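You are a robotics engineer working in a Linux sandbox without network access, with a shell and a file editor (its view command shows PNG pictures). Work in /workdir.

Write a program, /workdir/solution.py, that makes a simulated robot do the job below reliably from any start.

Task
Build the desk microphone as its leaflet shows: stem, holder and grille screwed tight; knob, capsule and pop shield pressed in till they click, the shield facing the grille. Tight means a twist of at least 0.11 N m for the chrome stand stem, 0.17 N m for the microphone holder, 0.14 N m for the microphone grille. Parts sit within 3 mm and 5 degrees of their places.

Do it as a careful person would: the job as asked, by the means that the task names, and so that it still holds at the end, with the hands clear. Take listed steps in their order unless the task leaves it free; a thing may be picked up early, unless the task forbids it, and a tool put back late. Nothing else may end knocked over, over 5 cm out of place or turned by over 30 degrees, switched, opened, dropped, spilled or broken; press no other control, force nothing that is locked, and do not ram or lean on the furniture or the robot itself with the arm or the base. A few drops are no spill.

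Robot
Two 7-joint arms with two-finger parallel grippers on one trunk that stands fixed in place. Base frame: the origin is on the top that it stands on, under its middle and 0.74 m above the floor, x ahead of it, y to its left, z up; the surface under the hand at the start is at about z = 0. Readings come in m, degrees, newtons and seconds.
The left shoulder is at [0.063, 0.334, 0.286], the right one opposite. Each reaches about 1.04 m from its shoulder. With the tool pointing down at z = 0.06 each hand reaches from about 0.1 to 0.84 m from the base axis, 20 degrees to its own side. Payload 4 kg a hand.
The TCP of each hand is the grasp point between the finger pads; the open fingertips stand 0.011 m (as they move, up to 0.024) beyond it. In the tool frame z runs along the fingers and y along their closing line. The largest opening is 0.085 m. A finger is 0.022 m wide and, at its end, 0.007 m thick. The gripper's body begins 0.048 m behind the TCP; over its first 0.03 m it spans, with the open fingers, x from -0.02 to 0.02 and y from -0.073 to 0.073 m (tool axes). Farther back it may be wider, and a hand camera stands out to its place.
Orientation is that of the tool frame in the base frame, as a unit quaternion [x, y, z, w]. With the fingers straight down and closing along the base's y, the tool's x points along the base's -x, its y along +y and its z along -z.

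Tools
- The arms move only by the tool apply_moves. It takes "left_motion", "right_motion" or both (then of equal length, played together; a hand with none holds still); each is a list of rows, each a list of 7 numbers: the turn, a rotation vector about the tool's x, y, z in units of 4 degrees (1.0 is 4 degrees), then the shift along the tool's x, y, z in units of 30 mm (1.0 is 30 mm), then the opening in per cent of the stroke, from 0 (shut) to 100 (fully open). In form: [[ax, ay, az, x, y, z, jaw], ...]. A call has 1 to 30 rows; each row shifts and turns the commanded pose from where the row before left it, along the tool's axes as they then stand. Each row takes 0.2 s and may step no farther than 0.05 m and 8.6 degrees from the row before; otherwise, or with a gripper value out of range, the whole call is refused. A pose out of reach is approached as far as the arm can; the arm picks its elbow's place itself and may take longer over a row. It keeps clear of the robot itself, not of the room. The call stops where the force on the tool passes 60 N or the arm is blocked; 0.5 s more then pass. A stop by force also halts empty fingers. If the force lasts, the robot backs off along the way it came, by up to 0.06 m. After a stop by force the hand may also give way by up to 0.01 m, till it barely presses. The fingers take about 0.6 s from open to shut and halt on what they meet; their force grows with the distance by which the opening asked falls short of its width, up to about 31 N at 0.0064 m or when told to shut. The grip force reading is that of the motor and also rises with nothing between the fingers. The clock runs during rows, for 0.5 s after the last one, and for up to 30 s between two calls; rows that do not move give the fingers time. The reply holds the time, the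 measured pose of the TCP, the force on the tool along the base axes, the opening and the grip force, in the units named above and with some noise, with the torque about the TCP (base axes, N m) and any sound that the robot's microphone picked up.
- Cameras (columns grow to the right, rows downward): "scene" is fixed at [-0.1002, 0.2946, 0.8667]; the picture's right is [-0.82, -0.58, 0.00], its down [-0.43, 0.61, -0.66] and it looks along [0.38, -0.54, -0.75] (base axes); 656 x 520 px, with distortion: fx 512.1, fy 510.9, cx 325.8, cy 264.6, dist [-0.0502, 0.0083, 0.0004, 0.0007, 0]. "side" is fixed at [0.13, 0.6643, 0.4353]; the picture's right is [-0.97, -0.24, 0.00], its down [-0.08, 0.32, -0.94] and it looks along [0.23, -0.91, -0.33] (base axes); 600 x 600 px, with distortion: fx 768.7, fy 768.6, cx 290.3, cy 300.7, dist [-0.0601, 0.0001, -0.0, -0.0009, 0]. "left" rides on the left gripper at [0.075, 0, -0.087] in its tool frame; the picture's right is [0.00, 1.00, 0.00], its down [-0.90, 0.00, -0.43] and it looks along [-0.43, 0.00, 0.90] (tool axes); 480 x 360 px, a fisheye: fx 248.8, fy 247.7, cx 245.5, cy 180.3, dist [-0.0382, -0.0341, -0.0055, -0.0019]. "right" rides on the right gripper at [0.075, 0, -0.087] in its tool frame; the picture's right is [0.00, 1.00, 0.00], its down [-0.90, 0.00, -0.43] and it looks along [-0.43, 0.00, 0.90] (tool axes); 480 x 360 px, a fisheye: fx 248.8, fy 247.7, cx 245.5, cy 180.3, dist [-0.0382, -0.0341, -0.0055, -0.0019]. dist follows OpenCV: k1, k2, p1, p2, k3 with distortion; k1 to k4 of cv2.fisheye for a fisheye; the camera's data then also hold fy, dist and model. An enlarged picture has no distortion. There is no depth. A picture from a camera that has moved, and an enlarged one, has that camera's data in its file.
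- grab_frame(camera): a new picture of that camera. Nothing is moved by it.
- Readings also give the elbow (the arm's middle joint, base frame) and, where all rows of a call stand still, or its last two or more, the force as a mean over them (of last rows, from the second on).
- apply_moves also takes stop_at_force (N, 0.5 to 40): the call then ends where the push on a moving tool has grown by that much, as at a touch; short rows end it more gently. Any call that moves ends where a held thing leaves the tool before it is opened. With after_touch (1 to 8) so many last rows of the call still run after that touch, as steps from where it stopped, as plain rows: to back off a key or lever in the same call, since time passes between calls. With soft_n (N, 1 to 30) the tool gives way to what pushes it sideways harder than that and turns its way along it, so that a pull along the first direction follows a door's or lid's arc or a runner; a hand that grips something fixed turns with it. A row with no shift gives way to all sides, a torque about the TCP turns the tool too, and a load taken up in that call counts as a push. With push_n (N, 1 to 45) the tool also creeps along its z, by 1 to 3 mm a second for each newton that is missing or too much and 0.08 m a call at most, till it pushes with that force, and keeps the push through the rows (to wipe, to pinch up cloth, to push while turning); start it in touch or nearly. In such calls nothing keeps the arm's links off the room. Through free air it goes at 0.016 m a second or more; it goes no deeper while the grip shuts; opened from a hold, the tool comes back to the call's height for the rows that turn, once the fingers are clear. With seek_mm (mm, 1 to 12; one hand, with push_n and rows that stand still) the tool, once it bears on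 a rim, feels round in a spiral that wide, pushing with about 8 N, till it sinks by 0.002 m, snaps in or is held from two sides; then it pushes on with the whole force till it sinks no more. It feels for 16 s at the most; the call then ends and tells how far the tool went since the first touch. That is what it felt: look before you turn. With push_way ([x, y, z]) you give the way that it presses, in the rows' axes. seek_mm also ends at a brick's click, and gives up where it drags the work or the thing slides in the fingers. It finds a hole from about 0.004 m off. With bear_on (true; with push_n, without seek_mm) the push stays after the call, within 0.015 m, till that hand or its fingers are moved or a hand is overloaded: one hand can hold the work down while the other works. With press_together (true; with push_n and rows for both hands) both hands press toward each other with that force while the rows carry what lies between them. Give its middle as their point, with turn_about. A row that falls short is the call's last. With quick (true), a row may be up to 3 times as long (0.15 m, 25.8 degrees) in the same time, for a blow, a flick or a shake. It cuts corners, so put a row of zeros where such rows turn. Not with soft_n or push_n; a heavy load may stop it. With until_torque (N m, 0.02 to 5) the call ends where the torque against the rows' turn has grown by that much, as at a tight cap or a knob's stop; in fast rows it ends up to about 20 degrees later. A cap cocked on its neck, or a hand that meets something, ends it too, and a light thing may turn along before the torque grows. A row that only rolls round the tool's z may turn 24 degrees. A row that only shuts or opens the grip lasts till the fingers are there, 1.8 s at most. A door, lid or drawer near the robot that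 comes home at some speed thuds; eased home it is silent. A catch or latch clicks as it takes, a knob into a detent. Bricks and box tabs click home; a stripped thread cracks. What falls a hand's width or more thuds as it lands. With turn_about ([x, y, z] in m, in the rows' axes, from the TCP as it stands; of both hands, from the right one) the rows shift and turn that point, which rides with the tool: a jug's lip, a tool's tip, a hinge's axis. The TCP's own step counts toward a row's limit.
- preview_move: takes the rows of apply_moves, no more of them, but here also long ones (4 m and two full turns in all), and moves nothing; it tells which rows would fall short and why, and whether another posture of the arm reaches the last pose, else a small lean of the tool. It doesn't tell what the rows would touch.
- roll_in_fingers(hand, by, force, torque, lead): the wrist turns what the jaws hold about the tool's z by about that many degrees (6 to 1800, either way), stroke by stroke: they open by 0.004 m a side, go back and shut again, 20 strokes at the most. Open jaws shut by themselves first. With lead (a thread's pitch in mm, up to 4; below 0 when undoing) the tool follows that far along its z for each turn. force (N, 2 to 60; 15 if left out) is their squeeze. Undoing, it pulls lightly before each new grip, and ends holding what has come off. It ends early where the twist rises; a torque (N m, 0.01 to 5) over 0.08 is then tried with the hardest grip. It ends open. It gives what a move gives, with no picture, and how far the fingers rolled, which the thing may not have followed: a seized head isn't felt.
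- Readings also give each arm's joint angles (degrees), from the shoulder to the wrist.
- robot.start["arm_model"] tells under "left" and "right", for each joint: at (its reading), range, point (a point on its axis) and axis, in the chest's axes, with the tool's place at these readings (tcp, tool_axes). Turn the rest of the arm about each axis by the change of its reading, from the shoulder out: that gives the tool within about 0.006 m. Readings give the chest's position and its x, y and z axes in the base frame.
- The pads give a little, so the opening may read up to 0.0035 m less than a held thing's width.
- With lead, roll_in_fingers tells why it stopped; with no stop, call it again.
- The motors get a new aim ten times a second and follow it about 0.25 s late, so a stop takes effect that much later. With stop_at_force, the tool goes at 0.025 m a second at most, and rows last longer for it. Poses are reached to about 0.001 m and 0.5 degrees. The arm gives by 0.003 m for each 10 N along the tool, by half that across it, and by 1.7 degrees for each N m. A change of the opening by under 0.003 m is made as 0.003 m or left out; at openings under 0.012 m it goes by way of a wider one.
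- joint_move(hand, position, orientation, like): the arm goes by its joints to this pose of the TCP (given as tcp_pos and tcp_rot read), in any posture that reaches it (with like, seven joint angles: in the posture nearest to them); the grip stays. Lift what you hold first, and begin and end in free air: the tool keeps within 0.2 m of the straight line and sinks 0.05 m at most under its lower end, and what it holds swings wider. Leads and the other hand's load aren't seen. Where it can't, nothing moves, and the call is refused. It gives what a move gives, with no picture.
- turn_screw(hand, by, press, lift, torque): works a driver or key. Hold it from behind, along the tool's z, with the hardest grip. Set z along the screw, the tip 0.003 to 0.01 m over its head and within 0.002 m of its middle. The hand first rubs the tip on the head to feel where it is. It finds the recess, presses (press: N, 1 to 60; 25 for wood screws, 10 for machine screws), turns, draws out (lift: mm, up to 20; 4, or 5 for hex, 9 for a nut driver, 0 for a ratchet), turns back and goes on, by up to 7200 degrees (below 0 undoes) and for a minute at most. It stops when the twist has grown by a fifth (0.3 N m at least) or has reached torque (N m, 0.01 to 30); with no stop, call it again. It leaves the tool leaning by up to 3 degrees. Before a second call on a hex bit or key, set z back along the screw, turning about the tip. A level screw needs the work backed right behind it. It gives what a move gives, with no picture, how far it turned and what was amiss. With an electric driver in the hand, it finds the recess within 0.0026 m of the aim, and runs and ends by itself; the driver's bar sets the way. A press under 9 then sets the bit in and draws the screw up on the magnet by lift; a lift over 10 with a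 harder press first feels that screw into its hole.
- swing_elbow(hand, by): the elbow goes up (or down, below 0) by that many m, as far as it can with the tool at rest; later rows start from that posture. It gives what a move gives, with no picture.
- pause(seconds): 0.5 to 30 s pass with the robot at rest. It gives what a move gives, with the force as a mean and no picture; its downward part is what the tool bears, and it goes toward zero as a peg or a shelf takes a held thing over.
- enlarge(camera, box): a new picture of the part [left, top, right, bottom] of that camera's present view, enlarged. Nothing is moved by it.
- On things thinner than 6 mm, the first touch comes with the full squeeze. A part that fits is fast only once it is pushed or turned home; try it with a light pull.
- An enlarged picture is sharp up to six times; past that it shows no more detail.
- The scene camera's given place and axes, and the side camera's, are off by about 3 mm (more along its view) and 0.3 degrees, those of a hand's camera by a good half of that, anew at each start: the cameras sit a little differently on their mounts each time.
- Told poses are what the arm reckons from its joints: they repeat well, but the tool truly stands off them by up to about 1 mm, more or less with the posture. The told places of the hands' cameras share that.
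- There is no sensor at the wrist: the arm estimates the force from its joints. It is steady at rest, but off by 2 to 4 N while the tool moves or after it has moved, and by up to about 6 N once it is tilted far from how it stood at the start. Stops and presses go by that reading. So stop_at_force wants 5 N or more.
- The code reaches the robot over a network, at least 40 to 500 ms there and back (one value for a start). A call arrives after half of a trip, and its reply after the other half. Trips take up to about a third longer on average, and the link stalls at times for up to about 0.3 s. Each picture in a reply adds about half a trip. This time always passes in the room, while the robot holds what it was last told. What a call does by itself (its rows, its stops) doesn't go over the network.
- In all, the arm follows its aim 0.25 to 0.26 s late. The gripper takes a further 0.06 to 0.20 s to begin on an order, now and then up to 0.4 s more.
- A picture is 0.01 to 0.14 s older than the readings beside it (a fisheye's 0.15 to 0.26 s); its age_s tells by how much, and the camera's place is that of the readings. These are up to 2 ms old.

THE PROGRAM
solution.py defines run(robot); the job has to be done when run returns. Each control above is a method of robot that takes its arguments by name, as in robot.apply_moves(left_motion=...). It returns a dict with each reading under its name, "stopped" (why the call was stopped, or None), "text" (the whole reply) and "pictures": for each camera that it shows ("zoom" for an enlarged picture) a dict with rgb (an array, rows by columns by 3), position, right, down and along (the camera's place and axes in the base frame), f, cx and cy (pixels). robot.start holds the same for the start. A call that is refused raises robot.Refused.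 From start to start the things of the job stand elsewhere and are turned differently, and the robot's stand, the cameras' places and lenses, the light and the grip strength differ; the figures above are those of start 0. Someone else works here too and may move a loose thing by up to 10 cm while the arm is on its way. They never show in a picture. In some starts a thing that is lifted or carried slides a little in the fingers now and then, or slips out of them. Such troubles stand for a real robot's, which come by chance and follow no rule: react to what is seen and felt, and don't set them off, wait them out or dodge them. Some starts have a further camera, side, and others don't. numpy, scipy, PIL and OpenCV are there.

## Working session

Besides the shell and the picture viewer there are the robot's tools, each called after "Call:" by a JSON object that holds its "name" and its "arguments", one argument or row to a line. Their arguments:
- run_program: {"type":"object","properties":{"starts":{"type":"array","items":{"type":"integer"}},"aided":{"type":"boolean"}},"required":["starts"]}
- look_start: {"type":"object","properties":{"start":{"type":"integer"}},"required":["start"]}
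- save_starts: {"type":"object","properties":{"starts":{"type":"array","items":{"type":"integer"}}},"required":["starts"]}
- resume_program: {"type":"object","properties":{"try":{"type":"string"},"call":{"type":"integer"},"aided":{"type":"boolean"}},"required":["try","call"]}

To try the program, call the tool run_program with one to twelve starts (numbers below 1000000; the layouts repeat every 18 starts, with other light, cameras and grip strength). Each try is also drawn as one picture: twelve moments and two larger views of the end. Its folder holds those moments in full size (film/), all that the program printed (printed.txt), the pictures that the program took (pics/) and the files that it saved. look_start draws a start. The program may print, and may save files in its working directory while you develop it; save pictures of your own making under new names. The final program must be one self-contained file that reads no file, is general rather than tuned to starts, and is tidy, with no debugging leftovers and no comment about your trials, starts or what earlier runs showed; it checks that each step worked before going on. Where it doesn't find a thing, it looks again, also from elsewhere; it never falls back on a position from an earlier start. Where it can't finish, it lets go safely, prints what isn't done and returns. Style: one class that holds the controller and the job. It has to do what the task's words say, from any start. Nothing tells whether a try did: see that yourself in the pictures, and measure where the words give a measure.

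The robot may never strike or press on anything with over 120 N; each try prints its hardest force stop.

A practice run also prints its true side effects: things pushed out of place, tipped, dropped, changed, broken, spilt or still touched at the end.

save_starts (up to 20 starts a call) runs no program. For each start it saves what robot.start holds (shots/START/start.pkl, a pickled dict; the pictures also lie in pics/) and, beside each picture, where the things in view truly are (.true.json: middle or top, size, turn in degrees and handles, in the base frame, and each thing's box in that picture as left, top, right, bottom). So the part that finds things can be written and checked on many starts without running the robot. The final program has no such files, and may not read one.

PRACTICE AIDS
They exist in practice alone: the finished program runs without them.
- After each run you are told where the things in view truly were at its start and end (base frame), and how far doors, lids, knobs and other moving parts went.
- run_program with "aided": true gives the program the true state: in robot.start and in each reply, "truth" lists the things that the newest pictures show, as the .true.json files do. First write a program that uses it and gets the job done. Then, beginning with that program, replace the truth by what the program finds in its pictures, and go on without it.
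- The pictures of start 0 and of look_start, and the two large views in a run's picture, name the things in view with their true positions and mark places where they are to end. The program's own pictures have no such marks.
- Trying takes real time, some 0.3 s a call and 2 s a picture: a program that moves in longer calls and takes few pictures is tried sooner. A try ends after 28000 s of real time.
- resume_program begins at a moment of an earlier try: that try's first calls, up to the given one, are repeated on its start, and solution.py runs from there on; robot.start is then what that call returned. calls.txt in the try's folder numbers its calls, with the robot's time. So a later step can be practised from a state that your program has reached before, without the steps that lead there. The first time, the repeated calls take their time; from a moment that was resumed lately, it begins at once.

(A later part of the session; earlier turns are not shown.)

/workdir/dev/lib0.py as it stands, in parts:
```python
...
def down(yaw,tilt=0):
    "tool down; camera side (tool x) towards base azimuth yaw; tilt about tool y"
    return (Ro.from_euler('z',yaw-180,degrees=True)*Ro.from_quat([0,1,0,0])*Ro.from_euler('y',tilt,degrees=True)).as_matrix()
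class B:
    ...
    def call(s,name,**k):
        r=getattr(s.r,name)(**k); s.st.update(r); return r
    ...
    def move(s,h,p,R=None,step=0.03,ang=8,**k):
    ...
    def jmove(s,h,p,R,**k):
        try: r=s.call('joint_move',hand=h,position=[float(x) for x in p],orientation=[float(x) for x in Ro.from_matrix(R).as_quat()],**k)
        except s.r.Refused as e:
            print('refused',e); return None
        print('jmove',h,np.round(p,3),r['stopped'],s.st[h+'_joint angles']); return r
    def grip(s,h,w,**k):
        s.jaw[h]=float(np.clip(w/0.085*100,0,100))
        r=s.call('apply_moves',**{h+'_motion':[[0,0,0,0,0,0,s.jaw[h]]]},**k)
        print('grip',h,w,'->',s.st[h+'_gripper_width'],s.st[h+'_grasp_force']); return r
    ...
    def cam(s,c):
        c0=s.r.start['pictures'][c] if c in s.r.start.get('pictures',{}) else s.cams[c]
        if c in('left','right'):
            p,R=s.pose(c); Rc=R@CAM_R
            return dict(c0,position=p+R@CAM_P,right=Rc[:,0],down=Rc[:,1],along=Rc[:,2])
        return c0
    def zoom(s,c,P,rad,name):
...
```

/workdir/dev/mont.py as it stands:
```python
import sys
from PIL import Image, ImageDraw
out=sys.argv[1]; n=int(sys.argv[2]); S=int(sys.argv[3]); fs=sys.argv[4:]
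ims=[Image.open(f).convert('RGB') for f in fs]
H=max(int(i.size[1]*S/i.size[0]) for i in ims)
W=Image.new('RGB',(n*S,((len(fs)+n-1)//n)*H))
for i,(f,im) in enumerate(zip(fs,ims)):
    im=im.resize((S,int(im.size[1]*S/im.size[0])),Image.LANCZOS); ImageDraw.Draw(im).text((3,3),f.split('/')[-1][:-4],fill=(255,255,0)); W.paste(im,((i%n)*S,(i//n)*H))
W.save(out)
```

View /tmp/a.png

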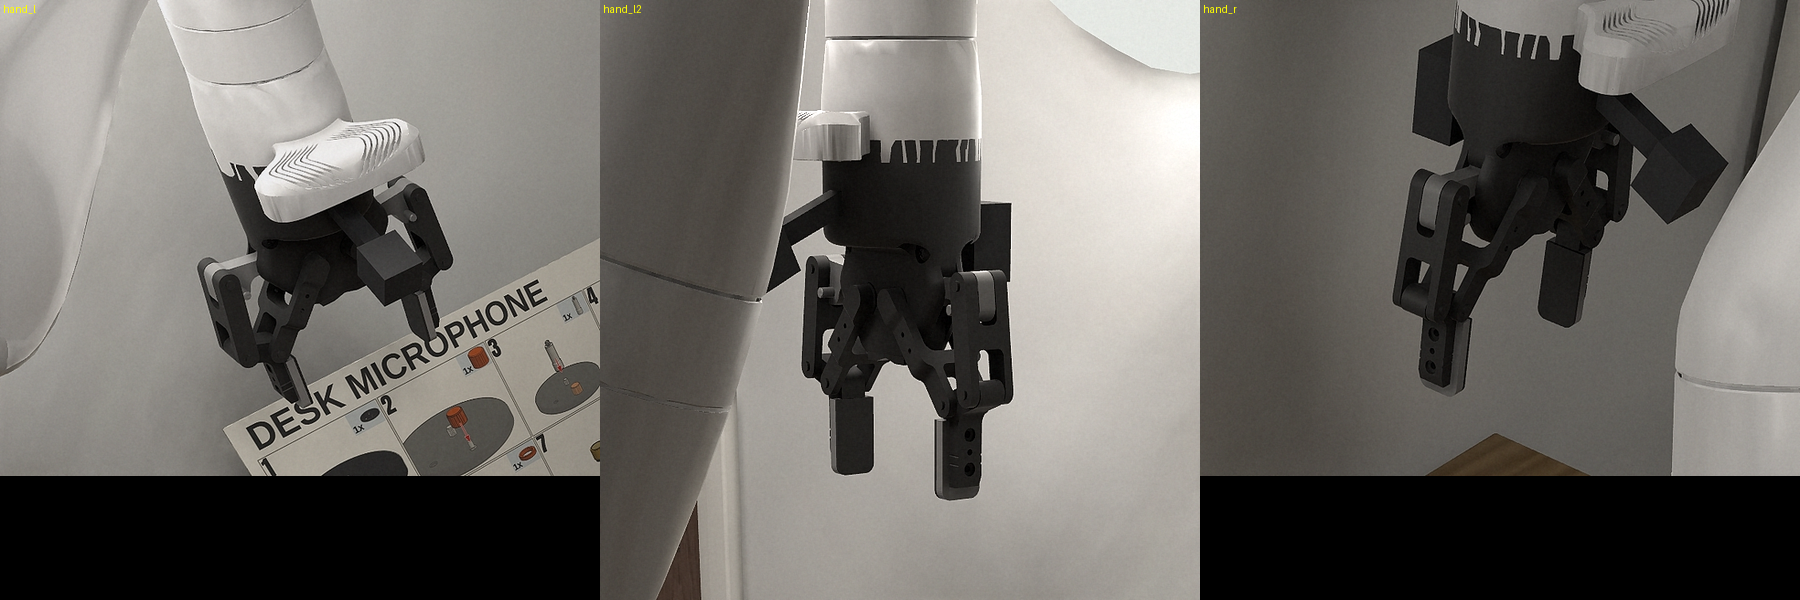

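View /tmp/b.png

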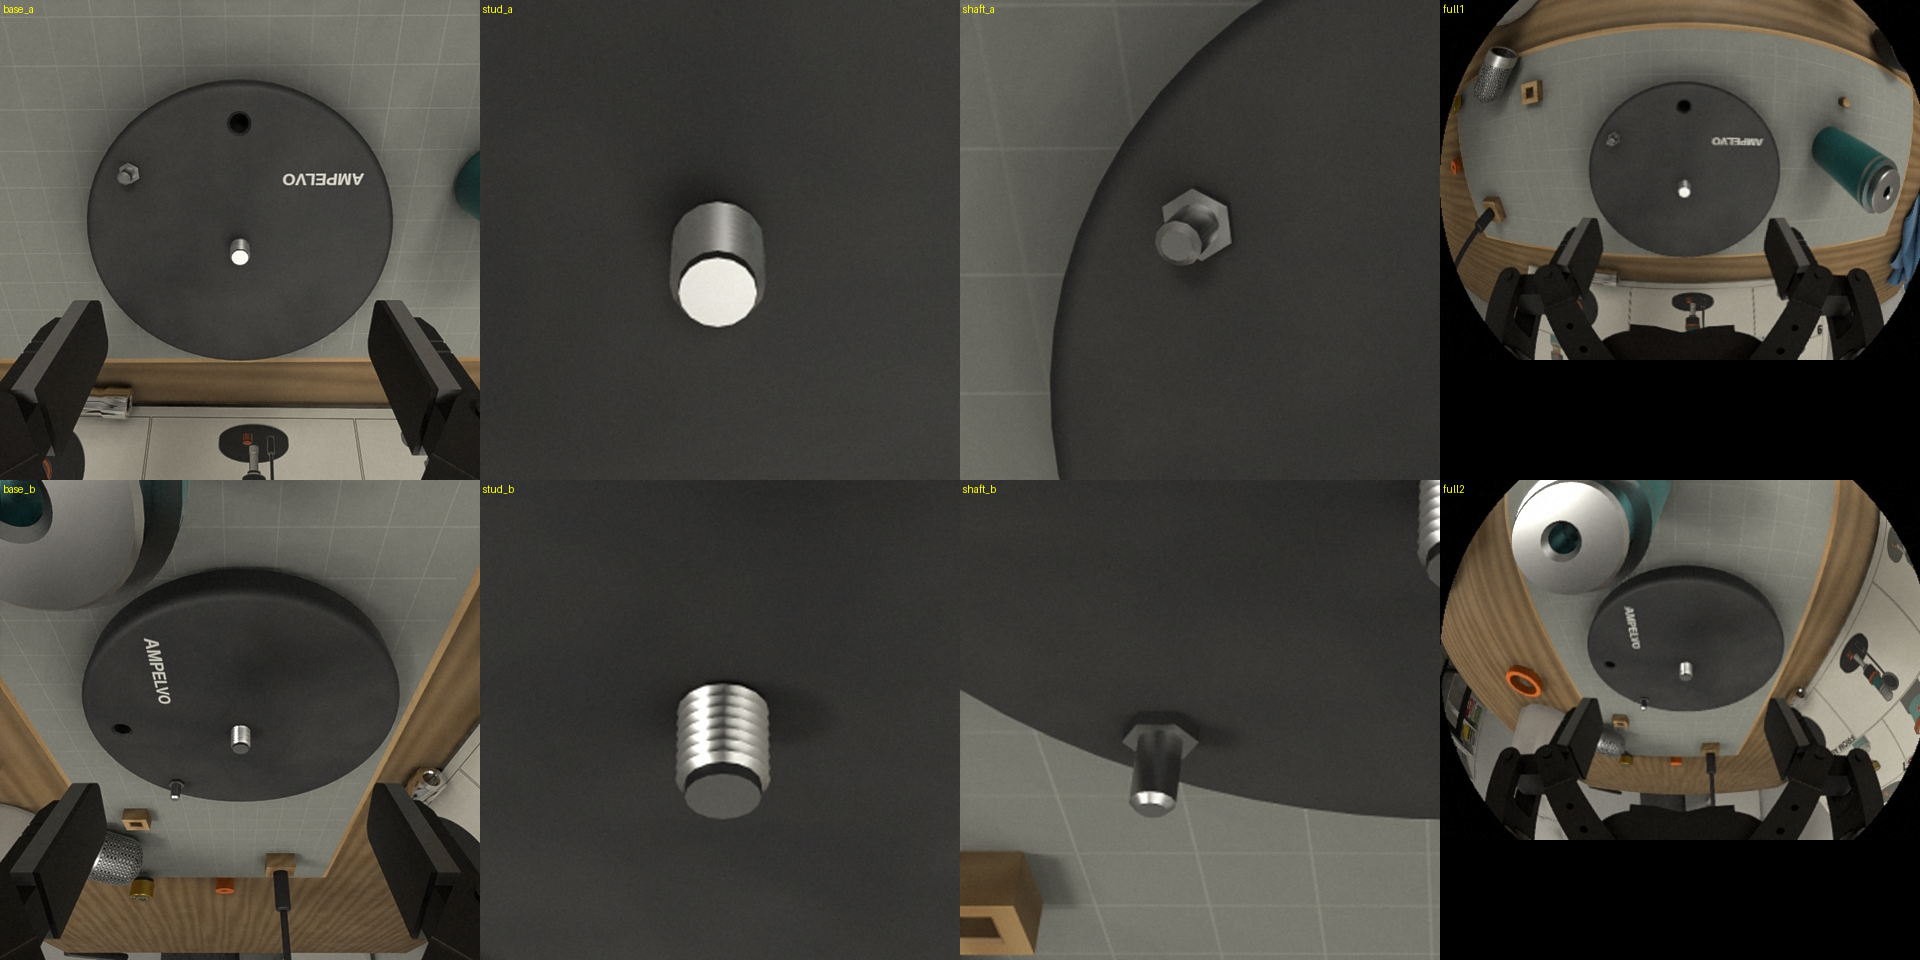

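View /tmp/c.png

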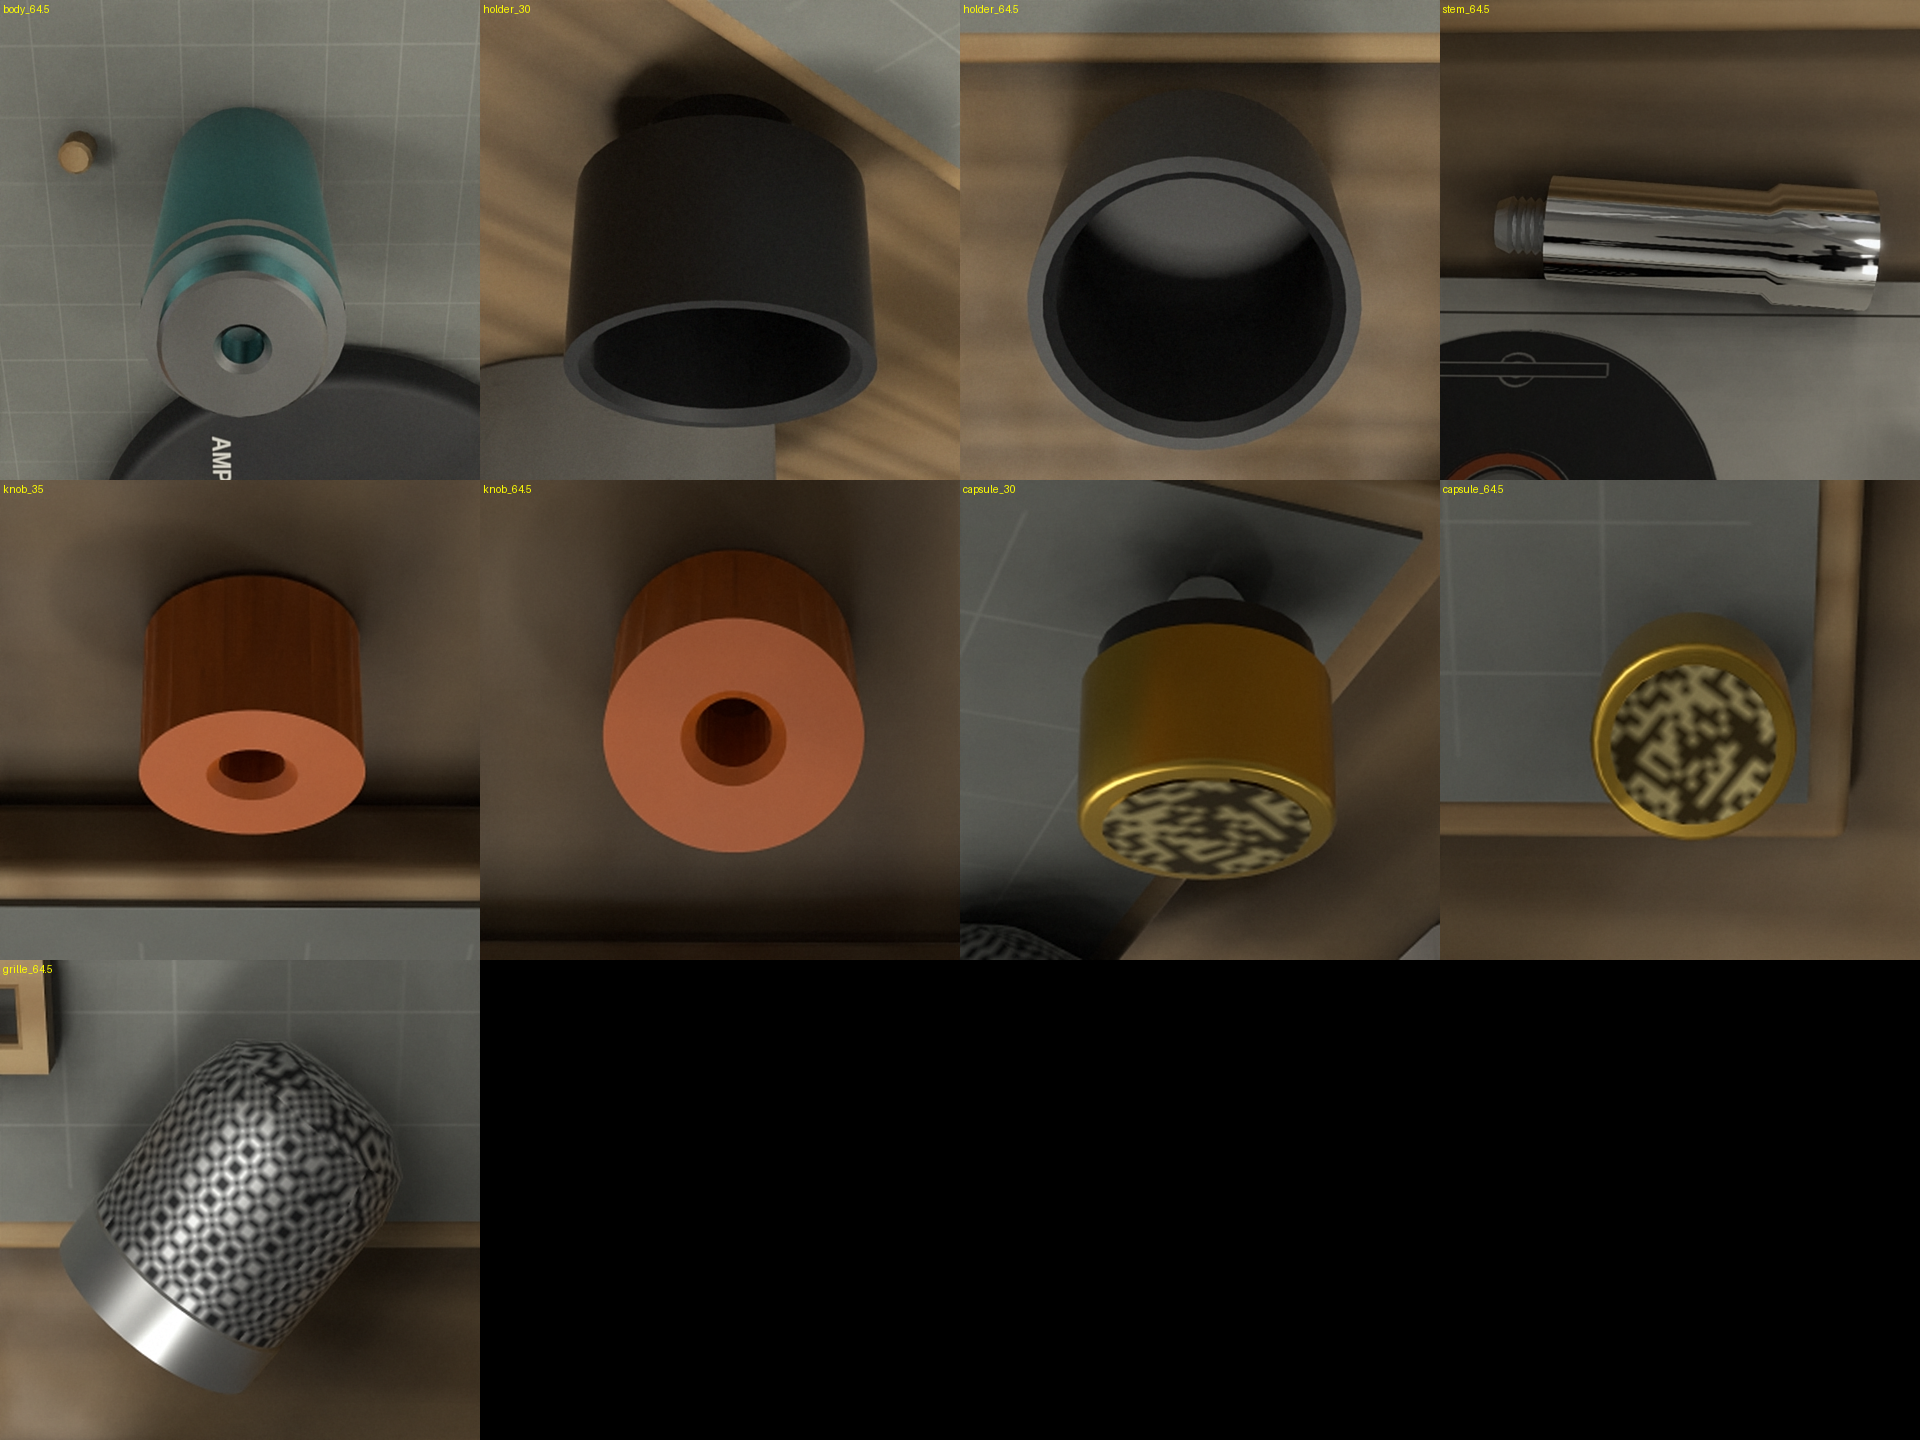

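```bash
cd /workdir; cat runs/004_start10/calls.txt | tr '\n' ';'; cat > solution.py <<'E'
import sys; sys.path.insert(0,'/workdir/dev')
from lib0 import *
def run(robot):
    b=B(robot); T={t['name'].split()[-1]:np.array(t['centre']) for t in robot.start['truth']}
    def show(tag,h='left'):
        print(tag,b.st['time'],b.st[h+'_tcp_pos'],b.st[h+'_tcp_rot'],b.st[h+'_ft_force'],b.st[h+'_joint angles'])
    b.jmove('right',[0.3,-0.6,0.4],down(180)); show('j','right')
    b.move('left',[0.3,0.05,0.36],down(180)); show('m')
    for i in range(3):
        b.call('apply_moves',left_motion=[[0,0,0,0,0,0,100]]); show('z')
    for i in range(2):
        for sgn in (1,-1):
            b.call('apply_moves',left_motion=[[0,0,0,0,sgn,0,100]]*4); show('y%d'%sgn)
            b.call('pause',seconds=0.5); show(' p')
    for i in range(4):
        b.call('apply_moves',left_motion=[[0,0,0,0.01,0,0,100]]); show('x0.3')
    for i in range(4):
        b.call('apply_moves',left_motion=[[0,0,0,-0.01,0,0,100]]); show('x-0.3')
    # hand geometry
    c=b.cam('side'); print(c['position'],c['along'])
    P=np.array([0.3,0.1,0.2]); az=np.degrees(np.arctan2(*(c['position']-P)[1::-1]))
    for k,(y,w) in enumerate([(az+90,0.085),(az,0.085),(az,0.05),(az,0.022),(az,0.0)]):
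        b.move('left',P,down(y)); b.grip('left',w); b.zoom('side',P+[0,0,0.07],0.12,f'geo{k}')
    # calibration views
    b.grip('left',0.085)
    b.move('left',[0.3,0.0,0.3],down(180))
    base=T['base']
    b.move('left',base+[0,0,0.27],down(180))
    for z in (0.2,0.09):
      for y in (170,80,-10,-80,-10,80) if z==0.2 else (170,100):
        b.move('left',base+[0,0,z],down(y),ang=8); b.call('pause',seconds=0.5); show('cal')
        b.zoom('left',base,0.1,f'cal{b.n}');b.zoom('left',base+[-0.02,-0.02,0],0.05,f'cal{b.n}')
    # fingertip height
    b.move('left',base+[0,0,0.2],down(180))
    for w in (0.0,0.022,0.045,0.085):
        b.move('left',[0.3,-0.3,0.06+0.1*(w==0)],down(180)); b.grip('left',w); b.move('left',[0.3,-0.3,0.045])
        r=b.move('left',[0.3,-0.3,0.015],step=0.002,stop_at_force=6); print(r['text'][:400]); b.call('pause',seconds=0.5); show('touch %.3f'%w)
        b.call('apply_moves',left_motion=[[0,0,0,0,0,0,b.jaw['left']]]*2); show('z')
        b.call('apply_moves',left_motion=[[0,0,0,0,0,0.03,b.jaw['left']]]); show('+0.9')
        b.call('apply_moves',left_motion=[[0,0,0,0,0,0.03,b.jaw['left']]]); show('+0.9')
        b.call('apply_moves',left_motion=[[0,0,0,0,0,-0.06,b.jaw['left']]]); show('-1.8')
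        b.move('left',[0.3,-0.3,0.06])
E
```

```text
1 0.2 s enlarge;2 1.1 s enlarge;3 1.9 s enlarge;4 4.1 s joint_move;5 7.2 s joint_move;6 7.7 s grab_frame;7 8.4 s enlarge;8 9.2 s enlarge;9 10.0 s enlarge;10 18.8 s joint_move;11 19.3 s grab_frame;12 20.1 s enlarge;13 20.9 s enlarge;14 21.6 s enlarge;15 25.1 s joint_move;16 25.5 s enlarge;17 29.6 s joint_move;18 30.1 s enlarge;19 35.7 s joint_move;20 36.1 s enlarge;21 42.7 s joint_move;22 44.3 s apply_moves;23 50.4 s joint_move;24 52.9 s apply_moves;25 53.3 s enlarge;26 56.4 s apply_moves;27 62.2 s joint_move;28 64.7 s apply_moves;29 65.1 s enlarge;30 68.2 s apply_moves;31 71.6 s joint_move;32 74.1 s apply_moves;33 74.5 s enlarge;34 77.6 s apply_moves;35 80.8 s joint_move;36 86.3 s apply_moves;37 86.8 s enlarge;38 89.2 s apply_moves;39 94.7 s joint_move;40 97.0 s apply_moves;41 97.5 s enlarge;42 100.5 s apply_moves;43 103.3 s joint_move;44 105.1 s apply_moves;45 105.6 s enlarge;46 107.9 s apply_moves;
```

Call:
{"name": "run_program", "arguments": {
  "starts": [0],
  "aided": true
}}

```text
start 0: the program ran to its end; ended at 125 s after 112 calls; force stops 0; side effects: none; picture: runs/005_start0/film.png
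truly, at the start (base frame, m): teal microphone body middle [0.182, -0.075, 0.047], turned 81.0 degrees; orange channel ring middle [0.1, -0.044, 0.006], turned 101.0 degrees; chrome stand stem middle [0.451, -0.193, 0.01], turned -101.0 degrees; microphone holder middle [0.211, 0.092, 0.035], turned -107.0 degrees; gold capsule middle [0.267, -0.474, 0.014], turned 172.0 degrees; microphone grille middle [0.169, -0.381, 0.02], turned 134.0 degrees; orange gain knob middle [0.453, -0.338, 0.009], turned 48.0 degrees; pop shield middle [0.377, -0.382, 0.129], turned -90.0 degrees; microphone leaflet middle [0.602, -0.155, 0.133], turned -91.0 degrees; microphone base middle [0.335, -0.15, 0.028], turned -90.0 degrees; microphone board middle [0.32, -0.15, 0.013], turned -90.0 degrees
truly, at the end (base frame, m): teal microphone body middle [0.182, -0.075, 0.047], turned 81.0 degrees; orange channel ring middle [0.1, -0.044, 0.006], turned 101.0 degrees; chrome stand stem middle [0.451, -0.193, 0.01], turned -101.0 degrees; microphone holder middle [0.211, 0.092, 0.035], turned -107.0 degrees; gold capsule middle [0.267, -0.474, 0.014], turned 172.0 degrees; microphone grille middle [0.169, -0.381, 0.02], turned 134.0 degrees; orange gain knob middle [0.453, -0.338, 0.009], turned 48.0 degrees; pop shield middle [0.381, -0.379, 0.129], turned -89.0 degrees; microphone base middle [0.335, -0.15, 0.028], turned -90.0 degrees; microphone board middle [0.32, -0.15, 0.013], turned -90.0 degrees; microphone leaflet middle [0.602, -0.155, 0.133], turned -91.0 degrees
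1.5, 0.2, -1.3]
left_moment: [-0.02, 0.31, -0.06]
left_gripper_width: 0.0448
left_grasp_force: 0.0
left_joint angles: [51.4, 80.7, -74.5, 44.8, 72.4, 85.9, 85.6]
left_elbow: [0.3262, 0.012, 0.3599]
right_tcp_pos: [0.2999, -0.6001, 0.4]
right_tcp_rot: [0.0, 1.0, 0.0, 0.0]
right_ft_force: [-0
touch 0.045 108.3 [0.2998, -0.3008, 0.0338] [-0.001, 1.0, 0.0, -0.001] [1.5, 0.0, -1.7] [51.4, 80.7, -74.5, 44.7, 72.4, 85.9, 85.6]
z 109.3 [0.2998, -0.3008, 0.0338] [-0.001, 1.0, 0.0, -0.001] [1.6, 0.0, -1.7] [51.4, 80.7, -74.5, 44.7, 72.4, 85.9, 85.6]
+0.9 110.2 [0.2998, -0.3009, 0.0337] [-0.001, 1.0, 0.0, -0.001] [1.3, 0.2, 0.0] [51.4, 80.7, -74.4, 44.7, 72.3, 85.9, 85.6]
+0.9 111.1 [0.2998, -0.3009, 0.0337] [-0.001, 1.0, 0.0, -0.001] [1.2, 0.7, 2.0] [51.5, 80.7, -74.4, 44.7, 72.3, 85.9, 85.6]
-1.8 111.9 [0.2999, -0.3009, 0.0337] [-0.001, 1.0, 0.0, -0.001] [1.7, -0.5, -1.0] [51.5, 80.7, -74.4, 44.7, 72.3, 85.9, 85.7]
move left [ 0.3  -0.3   0.06] err [0.5 0.8 0. ] 0.0 [-0.8, 1.0, -2.7]
move left [ 0.3  -0.3   0.06] err [-0.7  0.2  0.2] 0.16 [-1.4, 0.9, -2.9]
grip left 0.085 -> 0.0847 0.1
move left [ 0.3   -0.3    0.045] err [ 0.2  0.1 -0.7] 0.0 [-1.4, 0.6, -2.4]
stopped stopped in row 15 (left hand): the force on the tool changed by as much as was asked; the commanded pose now lies on the row's line, as far along as the tool got
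move left [ 0.3   -0.3    0.015] err [ 0.  -1.   7.9] 0.0 [-0.2, 1.9, -2.0]
time: 119.3
left_tcp_pos: [0.3, -0.301, 0.0229]
left_tcp_rot: [0.003, 1.0, 0.0, -0.001]
left_ft_force: [-0.2, 1.9, -2.0]
left_moment: [-0.38, -0.07, 0.13]
left_gripper_width: 0.0851
left_grasp_force: 0.2
left_joint angles: [51.5, 81.0, -72.5, 45.0, 71.2, 84.3, 86.2]
left_elbow: [0.326, 0.0119, 0.3581]
right_tcp_pos: [0.2999, -0.6001, 0.4]
right_tcp_rot: [0.0, 1.0, 0.0, 0.0]
right_ft_force: [-0.8, 
touch 0.085 120.4 [0.3, -0.301, 0.0229] [0.003, 1.0, 0.0, -0.001] [-0.1, 2.0, -2.1] [51.5, 81.0, -72.5, 45.0, 71.2, 84.3, 86.2]
z 121.5 [0.3, -0.301, 0.0229] [0.003, 1.0, 0.0, -0.001] [-0.2, 2.0, -2.2] [51.5, 81.0, -72.5, 45.0, 71.2, 84.3, 86.2]
+0.9 122.3 [0.3, -0.301, 0.0228] [0.003, 1.0, 0.0, 0.0] [-0.2, 2.1, -0.7] [51.5, 81.0, -72.5, 45.0, 71.2, 84.3, 86.2]
+0.9 123.2 [0.3001, -0.301, 0.0227] [0.003, 1.0, 0.0, -0.001] [-1.0, 1.7, 1.1] [51.5, 81.0, -72.5, 45.0, 71.1, 84.3, 86.2]
-1.8 124.0 [0.3001, -0.301, 0.0228] [0.003, 1.0, 0.0, -0.001] [0.0, 1.0, -1.8] [51.5, 81.0, -72.5, 45.0, 71.1, 84.3, 86.2]
move left [ 0.3  -0.3   0.06] err [-0.2  1.  -0.5] 0.0 [-0.2, 1.6, -3.1]
```

```bash
cd /workdir/runs/005_start0; grep -E '^(j|m|z|y| p|x|cal|touch|\+|-1|grip|stop|\[)' printed.txt | cut -c1-200 | head -105; python3 ../../dev/mont.py /tmp/a.png 3 600 geo*.png
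```

```text
jmove right [ 0.3 -0.6  0.4] None [-4.9, 7.2, 51.6, 84.1, -5.9, 91.3, -123.9]
j 1.7 [0.2987, -0.5999, 0.4] [0.0, 1.0, 0.0, 0.002] [-1.3, -2.3, 1.0] [-4.9, 7.2, 51.6, 84.1, -5.9, 91.3, -123.9]
move left [0.3  0.05 0.36] err [-0.8  0.8  0.2] 0.26 [0.3, 2.0, -0.9]
m 3.5 [0.2992, 0.0508, 0.3602] [0.0, 1.0, -0.001, 0.002] [0.3, 2.0, -0.9] [35.3, 8.2, -16.5, 88.2, 2.4, 83.8, 128.1]
z 4.4 [0.3, 0.0505, 0.3598] [0.0, 1.0, 0.0, 0.0] [0.1, 2.0, -1.3] [35.3, 8.4, -16.5, 88.0, 2.4, 83.9, 128.2]
z 5.2 [0.3, 0.0505, 0.3598] [0.0, 1.0, 0.0, 0.0] [0.1, 2.1, -1.3] [35.3, 8.4, -16.5, 88.0, 2.4, 83.9, 128.2]
z 6.1 [0.3, 0.0505, 0.3599] [0.0, 1.0, 0.0, 0.0] [0.2, 2.1, -1.2] [35.3, 8.4, -16.5, 88.0, 2.4, 83.9, 128.2]
y1 7.7 [0.2997, 0.1711, 0.36] [-0.001, 1.0, -0.001, 0.0] [-2.4, 0.3, -3.2] [23.8, -3.2, -8.7, 99.8, -0.6, 83.3, 147.5]
 p 8.8 [0.2997, 0.1706, 0.3598] [0.0, 1.0, 0.0, 0.0] [-2.6, 0.3, -3.0] [23.9, -3.1, -8.8, 99.7, -0.5, 83.3, 147.3]
y-1 10.4 [0.2996, 0.0498, 0.3595] [0.0, 1.0, 0.001, 0.0] [-1.6, 1.2, -1.5] [34.2, 8.6, -17.9, 88.0, 2.7, 84.0, 127.8]
 p 11.6 [0.2997, 0.0502, 0.3596] [0.0, 1.0, 0.0, 0.0] [-1.6, 1.2, -1.5] [34.1, 8.4, -17.8, 88.1, 2.6, 83.9, 127.9]
y1 13.0 [0.2994, 0.1709, 0.36] [0.0, 1.0, -0.002, 0.0] [-2.8, 1.9, -2.2] [22.4, -3.2, -9.9, 99.8, -0.7, 83.3, 147.7]
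 p 14.2 [0.2994, 0.1701, 0.3601] [0.0, 1.0, 0.0, 0.0] [-2.9, 2.3, -2.1] [22.6, -3.1, -10.1, 99.6, -0.5, 83.4, 147.4]
y-1 16.4 [0.3012, 0.051, 0.3596] [0.0, 1.0, 0.0, 0.0] [-2.8, 2.2, -2.0] [32.9, 8.6, -19.0, 87.9, 2.8, 83.9, 128.0]
 p 17.5 [0.3012, 0.0509, 0.3596] [0.0, 1.0, 0.0, 0.0] [-2.9, 2.2, -2.1] [32.9, 8.6, -19.0, 87.9, 2.8, 83.9, 127.9]
x0.3 19.1 [0.3, 0.0502, 0.3595] [0.0, 1.0, 0.0, 0.0] [-2.6, 2.3, -1.7] [33.1, 8.6, -19.1, 88.0, 2.8, 83.9, 127.7]
x0.3 20.0 [0.3001, 0.0503, 0.3595] [0.0, 1.0, 0.0, 0.0] [-2.5, 2.2, -1.8] [33.0, 8.6, -19.1, 88.0, 2.8, 83.9, 127.7]
x0.3 20.8 [0.2991, 0.0496, 0.3595] [0.0, 1.0, 0.0, 0.0] [-2.4, 2.3, -1.6] [33.2, 8.6, -19.2, 88.0, 2.8, 83.9, 127.6]
x0.3 21.7 [0.2986, 0.0505, 0.3596] [0.0, 1.0, 0.0, 0.0] [-2.8, 1.8, -1.7] [33.1, 8.4, -19.2, 88.2, 2.8, 83.9, 127.6]
x-0.3 22.5 [0.2986, 0.0504, 0.3595] [0.0, 1.0, 0.0, 0.0] [-2.8, 1.8, -1.7] [33.1, 8.4, -19.2, 88.1, 2.8, 83.9, 127.6]
x-0.3 23.4 [0.2992, 0.0494, 0.3595] [0.0, 1.0, 0.0, 0.0] [-2.8, 1.6, -1.9] [33.1, 8.6, -19.2, 88.0, 2.8, 83.9, 127.6]
x-0.3 24.2 [0.3002, 0.0501, 0.3594] [0.0, 1.0, 0.0, 0.0] [-2.3, 1.2, -1.6] [33.0, 8.6, -19.1, 88.0, 2.8, 83.9, 127.7]
x-0.3 25.1 [0.3001, 0.0501, 0.3594] [0.0, 1.0, 0.0, 0.0] [-2.2, 1.1, -1.6] [33.0, 8.6, -19.1, 88.0, 2.8, 83.9, 127.7]
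[0.13   0.6643 0.4353] [ 0.2291 -0.9148 -0.3327]
move left [0.3 0.1 0.2] err [0.  0.1 0.1] 0.47 [-2.3, 2.0, -3.6]
grip left 0.085 -> 0.0851 0.1
move left [0.3 0.1 0.2] err [-0.4  0.3  0.3] 0.37 [0.5, 1.4, -1.4]
grip left 0.085 -> 0.0851 0.0
move left [0.3 0.1 0.2] err [ 0.4 -0.5  0.5] 0.37 [0.3, 1.0, -0.4]
grip left 0.05 -> 0.0503 0.0
move left [0.3 0.1 0.2] err [-0.3  0.2 -0.6] 0.25 [-0.3, 1.7, -0.8]
grip left 0.022 -> 0.0224 0.0
move left [0.3 0.1 0.2] err [0.6 0.7 0.2] 0.24 [0.2, 1.9, -0.7]
grip left 0.0 -> 0.0 22.4
grip left 0.085 -> 0.0851 0.1
move left [0.3 0.  0.3] err [-0.2 -0.6  0.6] 0.16 [-1.5, 0.7, -3.6]
move left [ 0.335 -0.15   0.298] err [ 0.1  0.  -0.6] 0.4 [-2.2, 2.3, -3.3]
move left [ 0.335 -0.15   0.228] err [ 0.7 -0.2  0.7] 0.29 [-3.8, 2.0, -2.1]
cal 48.6 [0.3356, -0.1502, 0.2287] [0.085, 0.996, -0.002, 0.002] [-3.7, 2.0, -2.4] [36.9, 44.9, -49.2, 68.3, 33.1, 80.2, 107.3]
move left [ 0.335 -0.15   0.228] err [ 0.7  0.2 -0.9] 0.15 [-2.0, -1.1, -1.4]
cal 53.8 [0.3357, -0.1499, 0.227] [0.765, 0.644, 0.0, 0.001] [-2.5, -0.8, -1.3] [32.1, 74.1, -109.1, 68.0, 81.6, 113.2, 175.3]
move left [ 0.335 -0.15   0.228] err [-0.7  0.6 -1. ] 89.29 [-2.5, 0.1, -0.6]
cal 56.4 [0.3344, -0.1494, 0.227] [0.77, 0.638, 0.001, 0.001] [-2.6, 0.1, -0.5] [33.5, 77.0, -114.6, 68.3, 86.3, 117.4, 175.3]
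move left [ 0.335 -0.15   0.228] err [-0.7  0.6 -1.1] 159.29 [-2.5, 0.0, -0.6]
cal 59.0 [0.3343, -0.1494, 0.2269] [0.77, 0.638, 0.001, 0.001] [-2.5, 0.1, -0.6] [33.5, 77.0, -114.6, 68.3, 86.3, 117.4, 175.3]
move left [ 0.335 -0.15   0.228] err [-2.   0.5 -1.1] 88.72 [-2.1, -0.1, -0.7]
cal 61.7 [0.3331, -0.1494, 0.2269] [0.773, 0.634, 0.001, 0.001] [-2.1, 0.0, -0.7] [33.5, 77.0, -114.6, 68.6, 86.2, 117.4, 175.5]
move left [ 0.335 -0.15   0.228] err [-0.5  0.6  0. ] 0.32 [-1.5, -0.1, 0.2]
cal 64.3 [0.3346, -0.1495, 0.2279] [0.768, 0.641, 0.0, 0.001] [-1.6, -0.2, 0.3] [33.1, 76.2, -113.3, 68.3, 85.1, 116.3, 174.9]
move left [ 0.335 -0.15   0.118] err [ 0.3  0.4 -0.6] 0.44 [-1.5, 1.2, -2.0]
cal 69.3 [0.335, -0.1499, 0.117] [0.085, 0.996, -0.001, 0.001] [-1.3, 1.1, -2.2] [27.8, 72.0, -85.7, 77.7, 71.7, 89.7, 84.8]
move left [ 0.335 -0.15   0.118] err [ 0.2  0.3 -0.3] 0.12 [-0.5, 1.1, -0.7]
cal 73.6 [0.3353, -0.1497, 0.1181] [0.642, 0.767, -0.001, 0.0] [-0.6, 1.1, -0.8] [27.9, 75.9, -92.1, 77.6, 76.6, 94.8, 153.6]
move left [ 0.335 -0.15   0.228] err [-0.6  0.1  0.3] 0.32 [-2.2, 0.3, -3.4]
move left [ 0.3  -0.3   0.16] err [1.3 0.2 0.7] 0.16 [-2.1, -0.2, -2.7]
grip left 0.0 -> 0.0 22.0
move left [ 0.3   -0.3    0.045] err [-0.3  0.7  0.5] 0.11 [-2.4, 1.3, -2.3]
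stopped stopped in row 8 (left hand): the force on the tool changed by as much as was asked; the commanded pose now lies on the row's line, as far along as the tool got
move left [ 0.3   -0.3    0.015] err [-0.2  1.1 20.9] 0.16 [-1.6, 3.3, -1.6]
touch 0.000 86.5 [0.2999, -0.2991, 0.0359] [-0.001, 1.0, 0.0, -0.001] [-1.4, 2.9, -1.8] [51.1, 81.4, -77.3, 45.2, 74.9, 87.2, 85.0]
z 87.6 [0.2999, -0.2991, 0.0359] [-0.001, 1.0, 0.0, -0.001] [-1.3, 2.8, -1.9] [51.1, 81.4, -77.3, 45.2, 74.9, 87.2, 85.0]
+0.9 88.4 [0.2998, -0.2991, 0.0358] [-0.001, 1.0, 0.0, -0.001] [-1.5, 3.2, 0.0] [51.1, 81.4, -77.2, 45.2, 74.8, 87.2, 85.0]
+0.9 89.3 [0.2998, -0.2991, 0.0358] [-0.001, 1.0, 0.0, -0.001] [-1.8, 3.9, 1.9] [51.1, 81.4, -77.2, 45.2, 74.8, 87.1, 85.0]
-1.8 90.1 [0.2999, -0.2991, 0.0359] [-0.001, 1.0, 0.0, -0.001] [-1.4, 2.5, -1.3] [51.1, 81.4, -77.2, 45.2, 74.8, 87.1, 85.0]
move left [ 0.3  -0.3   0.06] err [ 0.1  0.  -0.5] 0.0 [-1.5, 1.0, -1.5]
move left [ 0.3  -0.3   0.06] err [ 0.2 -0.1 -0.2] 0.16 [-1.5, 1.1, -1.6]
grip left 0.022 -> 0.022 0.1
move left [ 0.3   -0.3    0.045] err [-0.6 -0.1  0.2] 0.11 [-1.1, -0.2, -2.3]
stopped stopped in row 8 (left hand): the force on the tool changed by as much as was asked; the commanded pose now lies on the row's line, as far along as the tool got
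move left [ 0.3   -0.3    0.015] err [-0.5 -0.2 20.9] 0.11 [-0.7, 0.9, -1.4]
touch 0.022 97.3 [0.2995, -0.3003, 0.0359] [-0.001, 1.0, 0.0, -0.001] [-0.4, 0.9, -1.7] [51.3, 81.0, -75.9, 44.8, 73.6, 86.6, 85.3]
z 98.4 [0.2995, -0.3003, 0.0359] [-0.001, 1.0, 0.0, -0.001] [-0.4, 0.7, -1.9] [51.3, 81.0, -75.9, 44.8, 73.6, 86.6, 85.4]
+0.9 99.2 [0.2995, -0.3003, 0.0359] [-0.001, 1.0, 0.0, 0.0] [-0.6, 1.2, 0.0] [51.3, 81.0, -75.8, 44.8, 73.5, 86.6, 85.3]
+0.9 100.1 [0.2995, -0.3003, 0.0359] [-0.001, 1.0, 0.0, -0.001] [-0.8, 1.7, 1.8] [51.3, 81.0, -75.8, 44.8, 73.5, 86.6, 85.3]
-1.8 100.9 [0.2995, -0.3003, 0.0359] [-0.001, 1.0, 0.0, -0.001] [-0.5, 0.5, -1.2] [51.4, 81.0, -75.8, 44.8, 73.5, 86.6, 85.4]
move left [ 0.3  -0.3   0.06] err [0.  0.1 0.3] 0.0 [-2.1, 0.5, -2.9]
move left [ 0.3  -0.3   0.06] err [0.1 0.1 0.2] 0.16 [-2.0, 0.5, -2.9]
grip left 0.045 -> 0.0448 0.0
move left [ 0.3   -0.3    0.045] err [ 0.2 -0.3  0.3] 0.0 [0.0, 0.3, -2.6]
stopped stopped in row 9 (left hand): the force on the tool changed by as much as was asked; the commanded pose now lies on the row's line, as far along as the tool got
move left [ 0.3   -0.3    0.015] err [-0.2 -0.7 18.7] 0.0 [1.5, 0.2, -1.3]
touch 0.045 108.3 [0.2998, -0.3008, 0.0338] [-0.001, 1.0, 0.0, -0.001] [1.5, 0.0, -1.7] [51.4, 80.7, -74.5, 44.7, 72.4, 85.9, 85.6]
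z 109.3 [0.2998, -0.3008, 0.0338] [-0.001, 1.0, 0.0, -0.001] [1.6, 0.0, -1.7] [51.4, 80.7, -74.5, 44.7, 72.4, 85.9, 85.6]
+0.9 110.2 [0.2998, -0.3009, 0.0337] [-0.001, 1.0, 0.0, -0.001] [1.3, 0.2, 0.0] [51.4, 80.7, -74.4, 44.7, 72.3, 85.9, 85.6]
+0.9 111.1 [0.2998, -0.3009, 0.0337] [-0.001, 1.0, 0.0, -0.001] [1.2, 0.7, 2.0] [51.5, 80.7, -74.4, 44.7, 72.3, 85.9, 85.6]
-1.8 111.9 [0.2999, -0.3009, 0.0337] [-0.001, 1.0, 0.0, -0.001] [1.7, -0.5, -1.0] [51.5, 80.7, -74.4, 44.7, 72.3, 85.9, 85.7]
move left [ 0.3  -0.3   0.06] err [0.5 0.8 0. ] 0.0 [-0.8, 1.0, -2.7]
move left [ 0.3  -0.3   0.06] err [-0.7  0.2  0.2] 0.16 [-1.4, 0.9, -2.9]
grip left 0.085 -> 0.0847 0.1
move left [ 0.3   -0.3    0.045] err [ 0.2  0.1 -0.7] 0.0 [-1.4, 0.6, -2.4]
stopped stopped in row 15 (left hand): the force on the tool changed by as much as was asked; the commanded pose now lies on the row's line, as far along as the tool got
move left [ 0.3   -0.3    0.015] err [ 0.  -1.   7.9] 0.0 [-0.2, 1.9, -2.0]
touch 0.085 120.4 [0.3, -0.301, 0.0229] [0.003, 1.0, 0.0, -0.001] [-0.1, 2.0, -2.1] [51.5, 81.0, -72.5, 45.0, 71.2, 84.3, 86.2]
z 121.5 [0.3, -0.301, 0.0229] [0.003, 1.0, 0.0, -0.001] [-0.2, 2.0, -2.2] [51.5, 81.0, -72.5, 45.0, 71.2, 84.3, 86.2]
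+0.9 122.3 [0.3, -0.301, 0.0228] [0.003, 1.0, 0.0, 0.0] [-0.2, 2.1, -0.7] [51.5, 81.0, -72.5, 45.0, 71.2, 84.3, 86.2]
+0.9 123.2 [0.3001, -0.301, 0.0227] [0.003, 1.0, 0.0, -0.001] [-1.0, 1.7, 1.1] [51.5, 81.0, -72.5, 45.0, 71.1, 84.3, 86.2]
-1.8 124.0 [0.3001, -0.301, 0.0228] [0.003, 1.0, 0.0, -0.001] [0.0, 1.0, -1.8] [51.5, 81.0, -72.5, 45.0, 71.1, 84.3, 86.2]
move left [ 0.3  -0.3   0.06] err [-0.2  1.  -0.5] 0.0 [-0.2, 1.6, -3.1]
```

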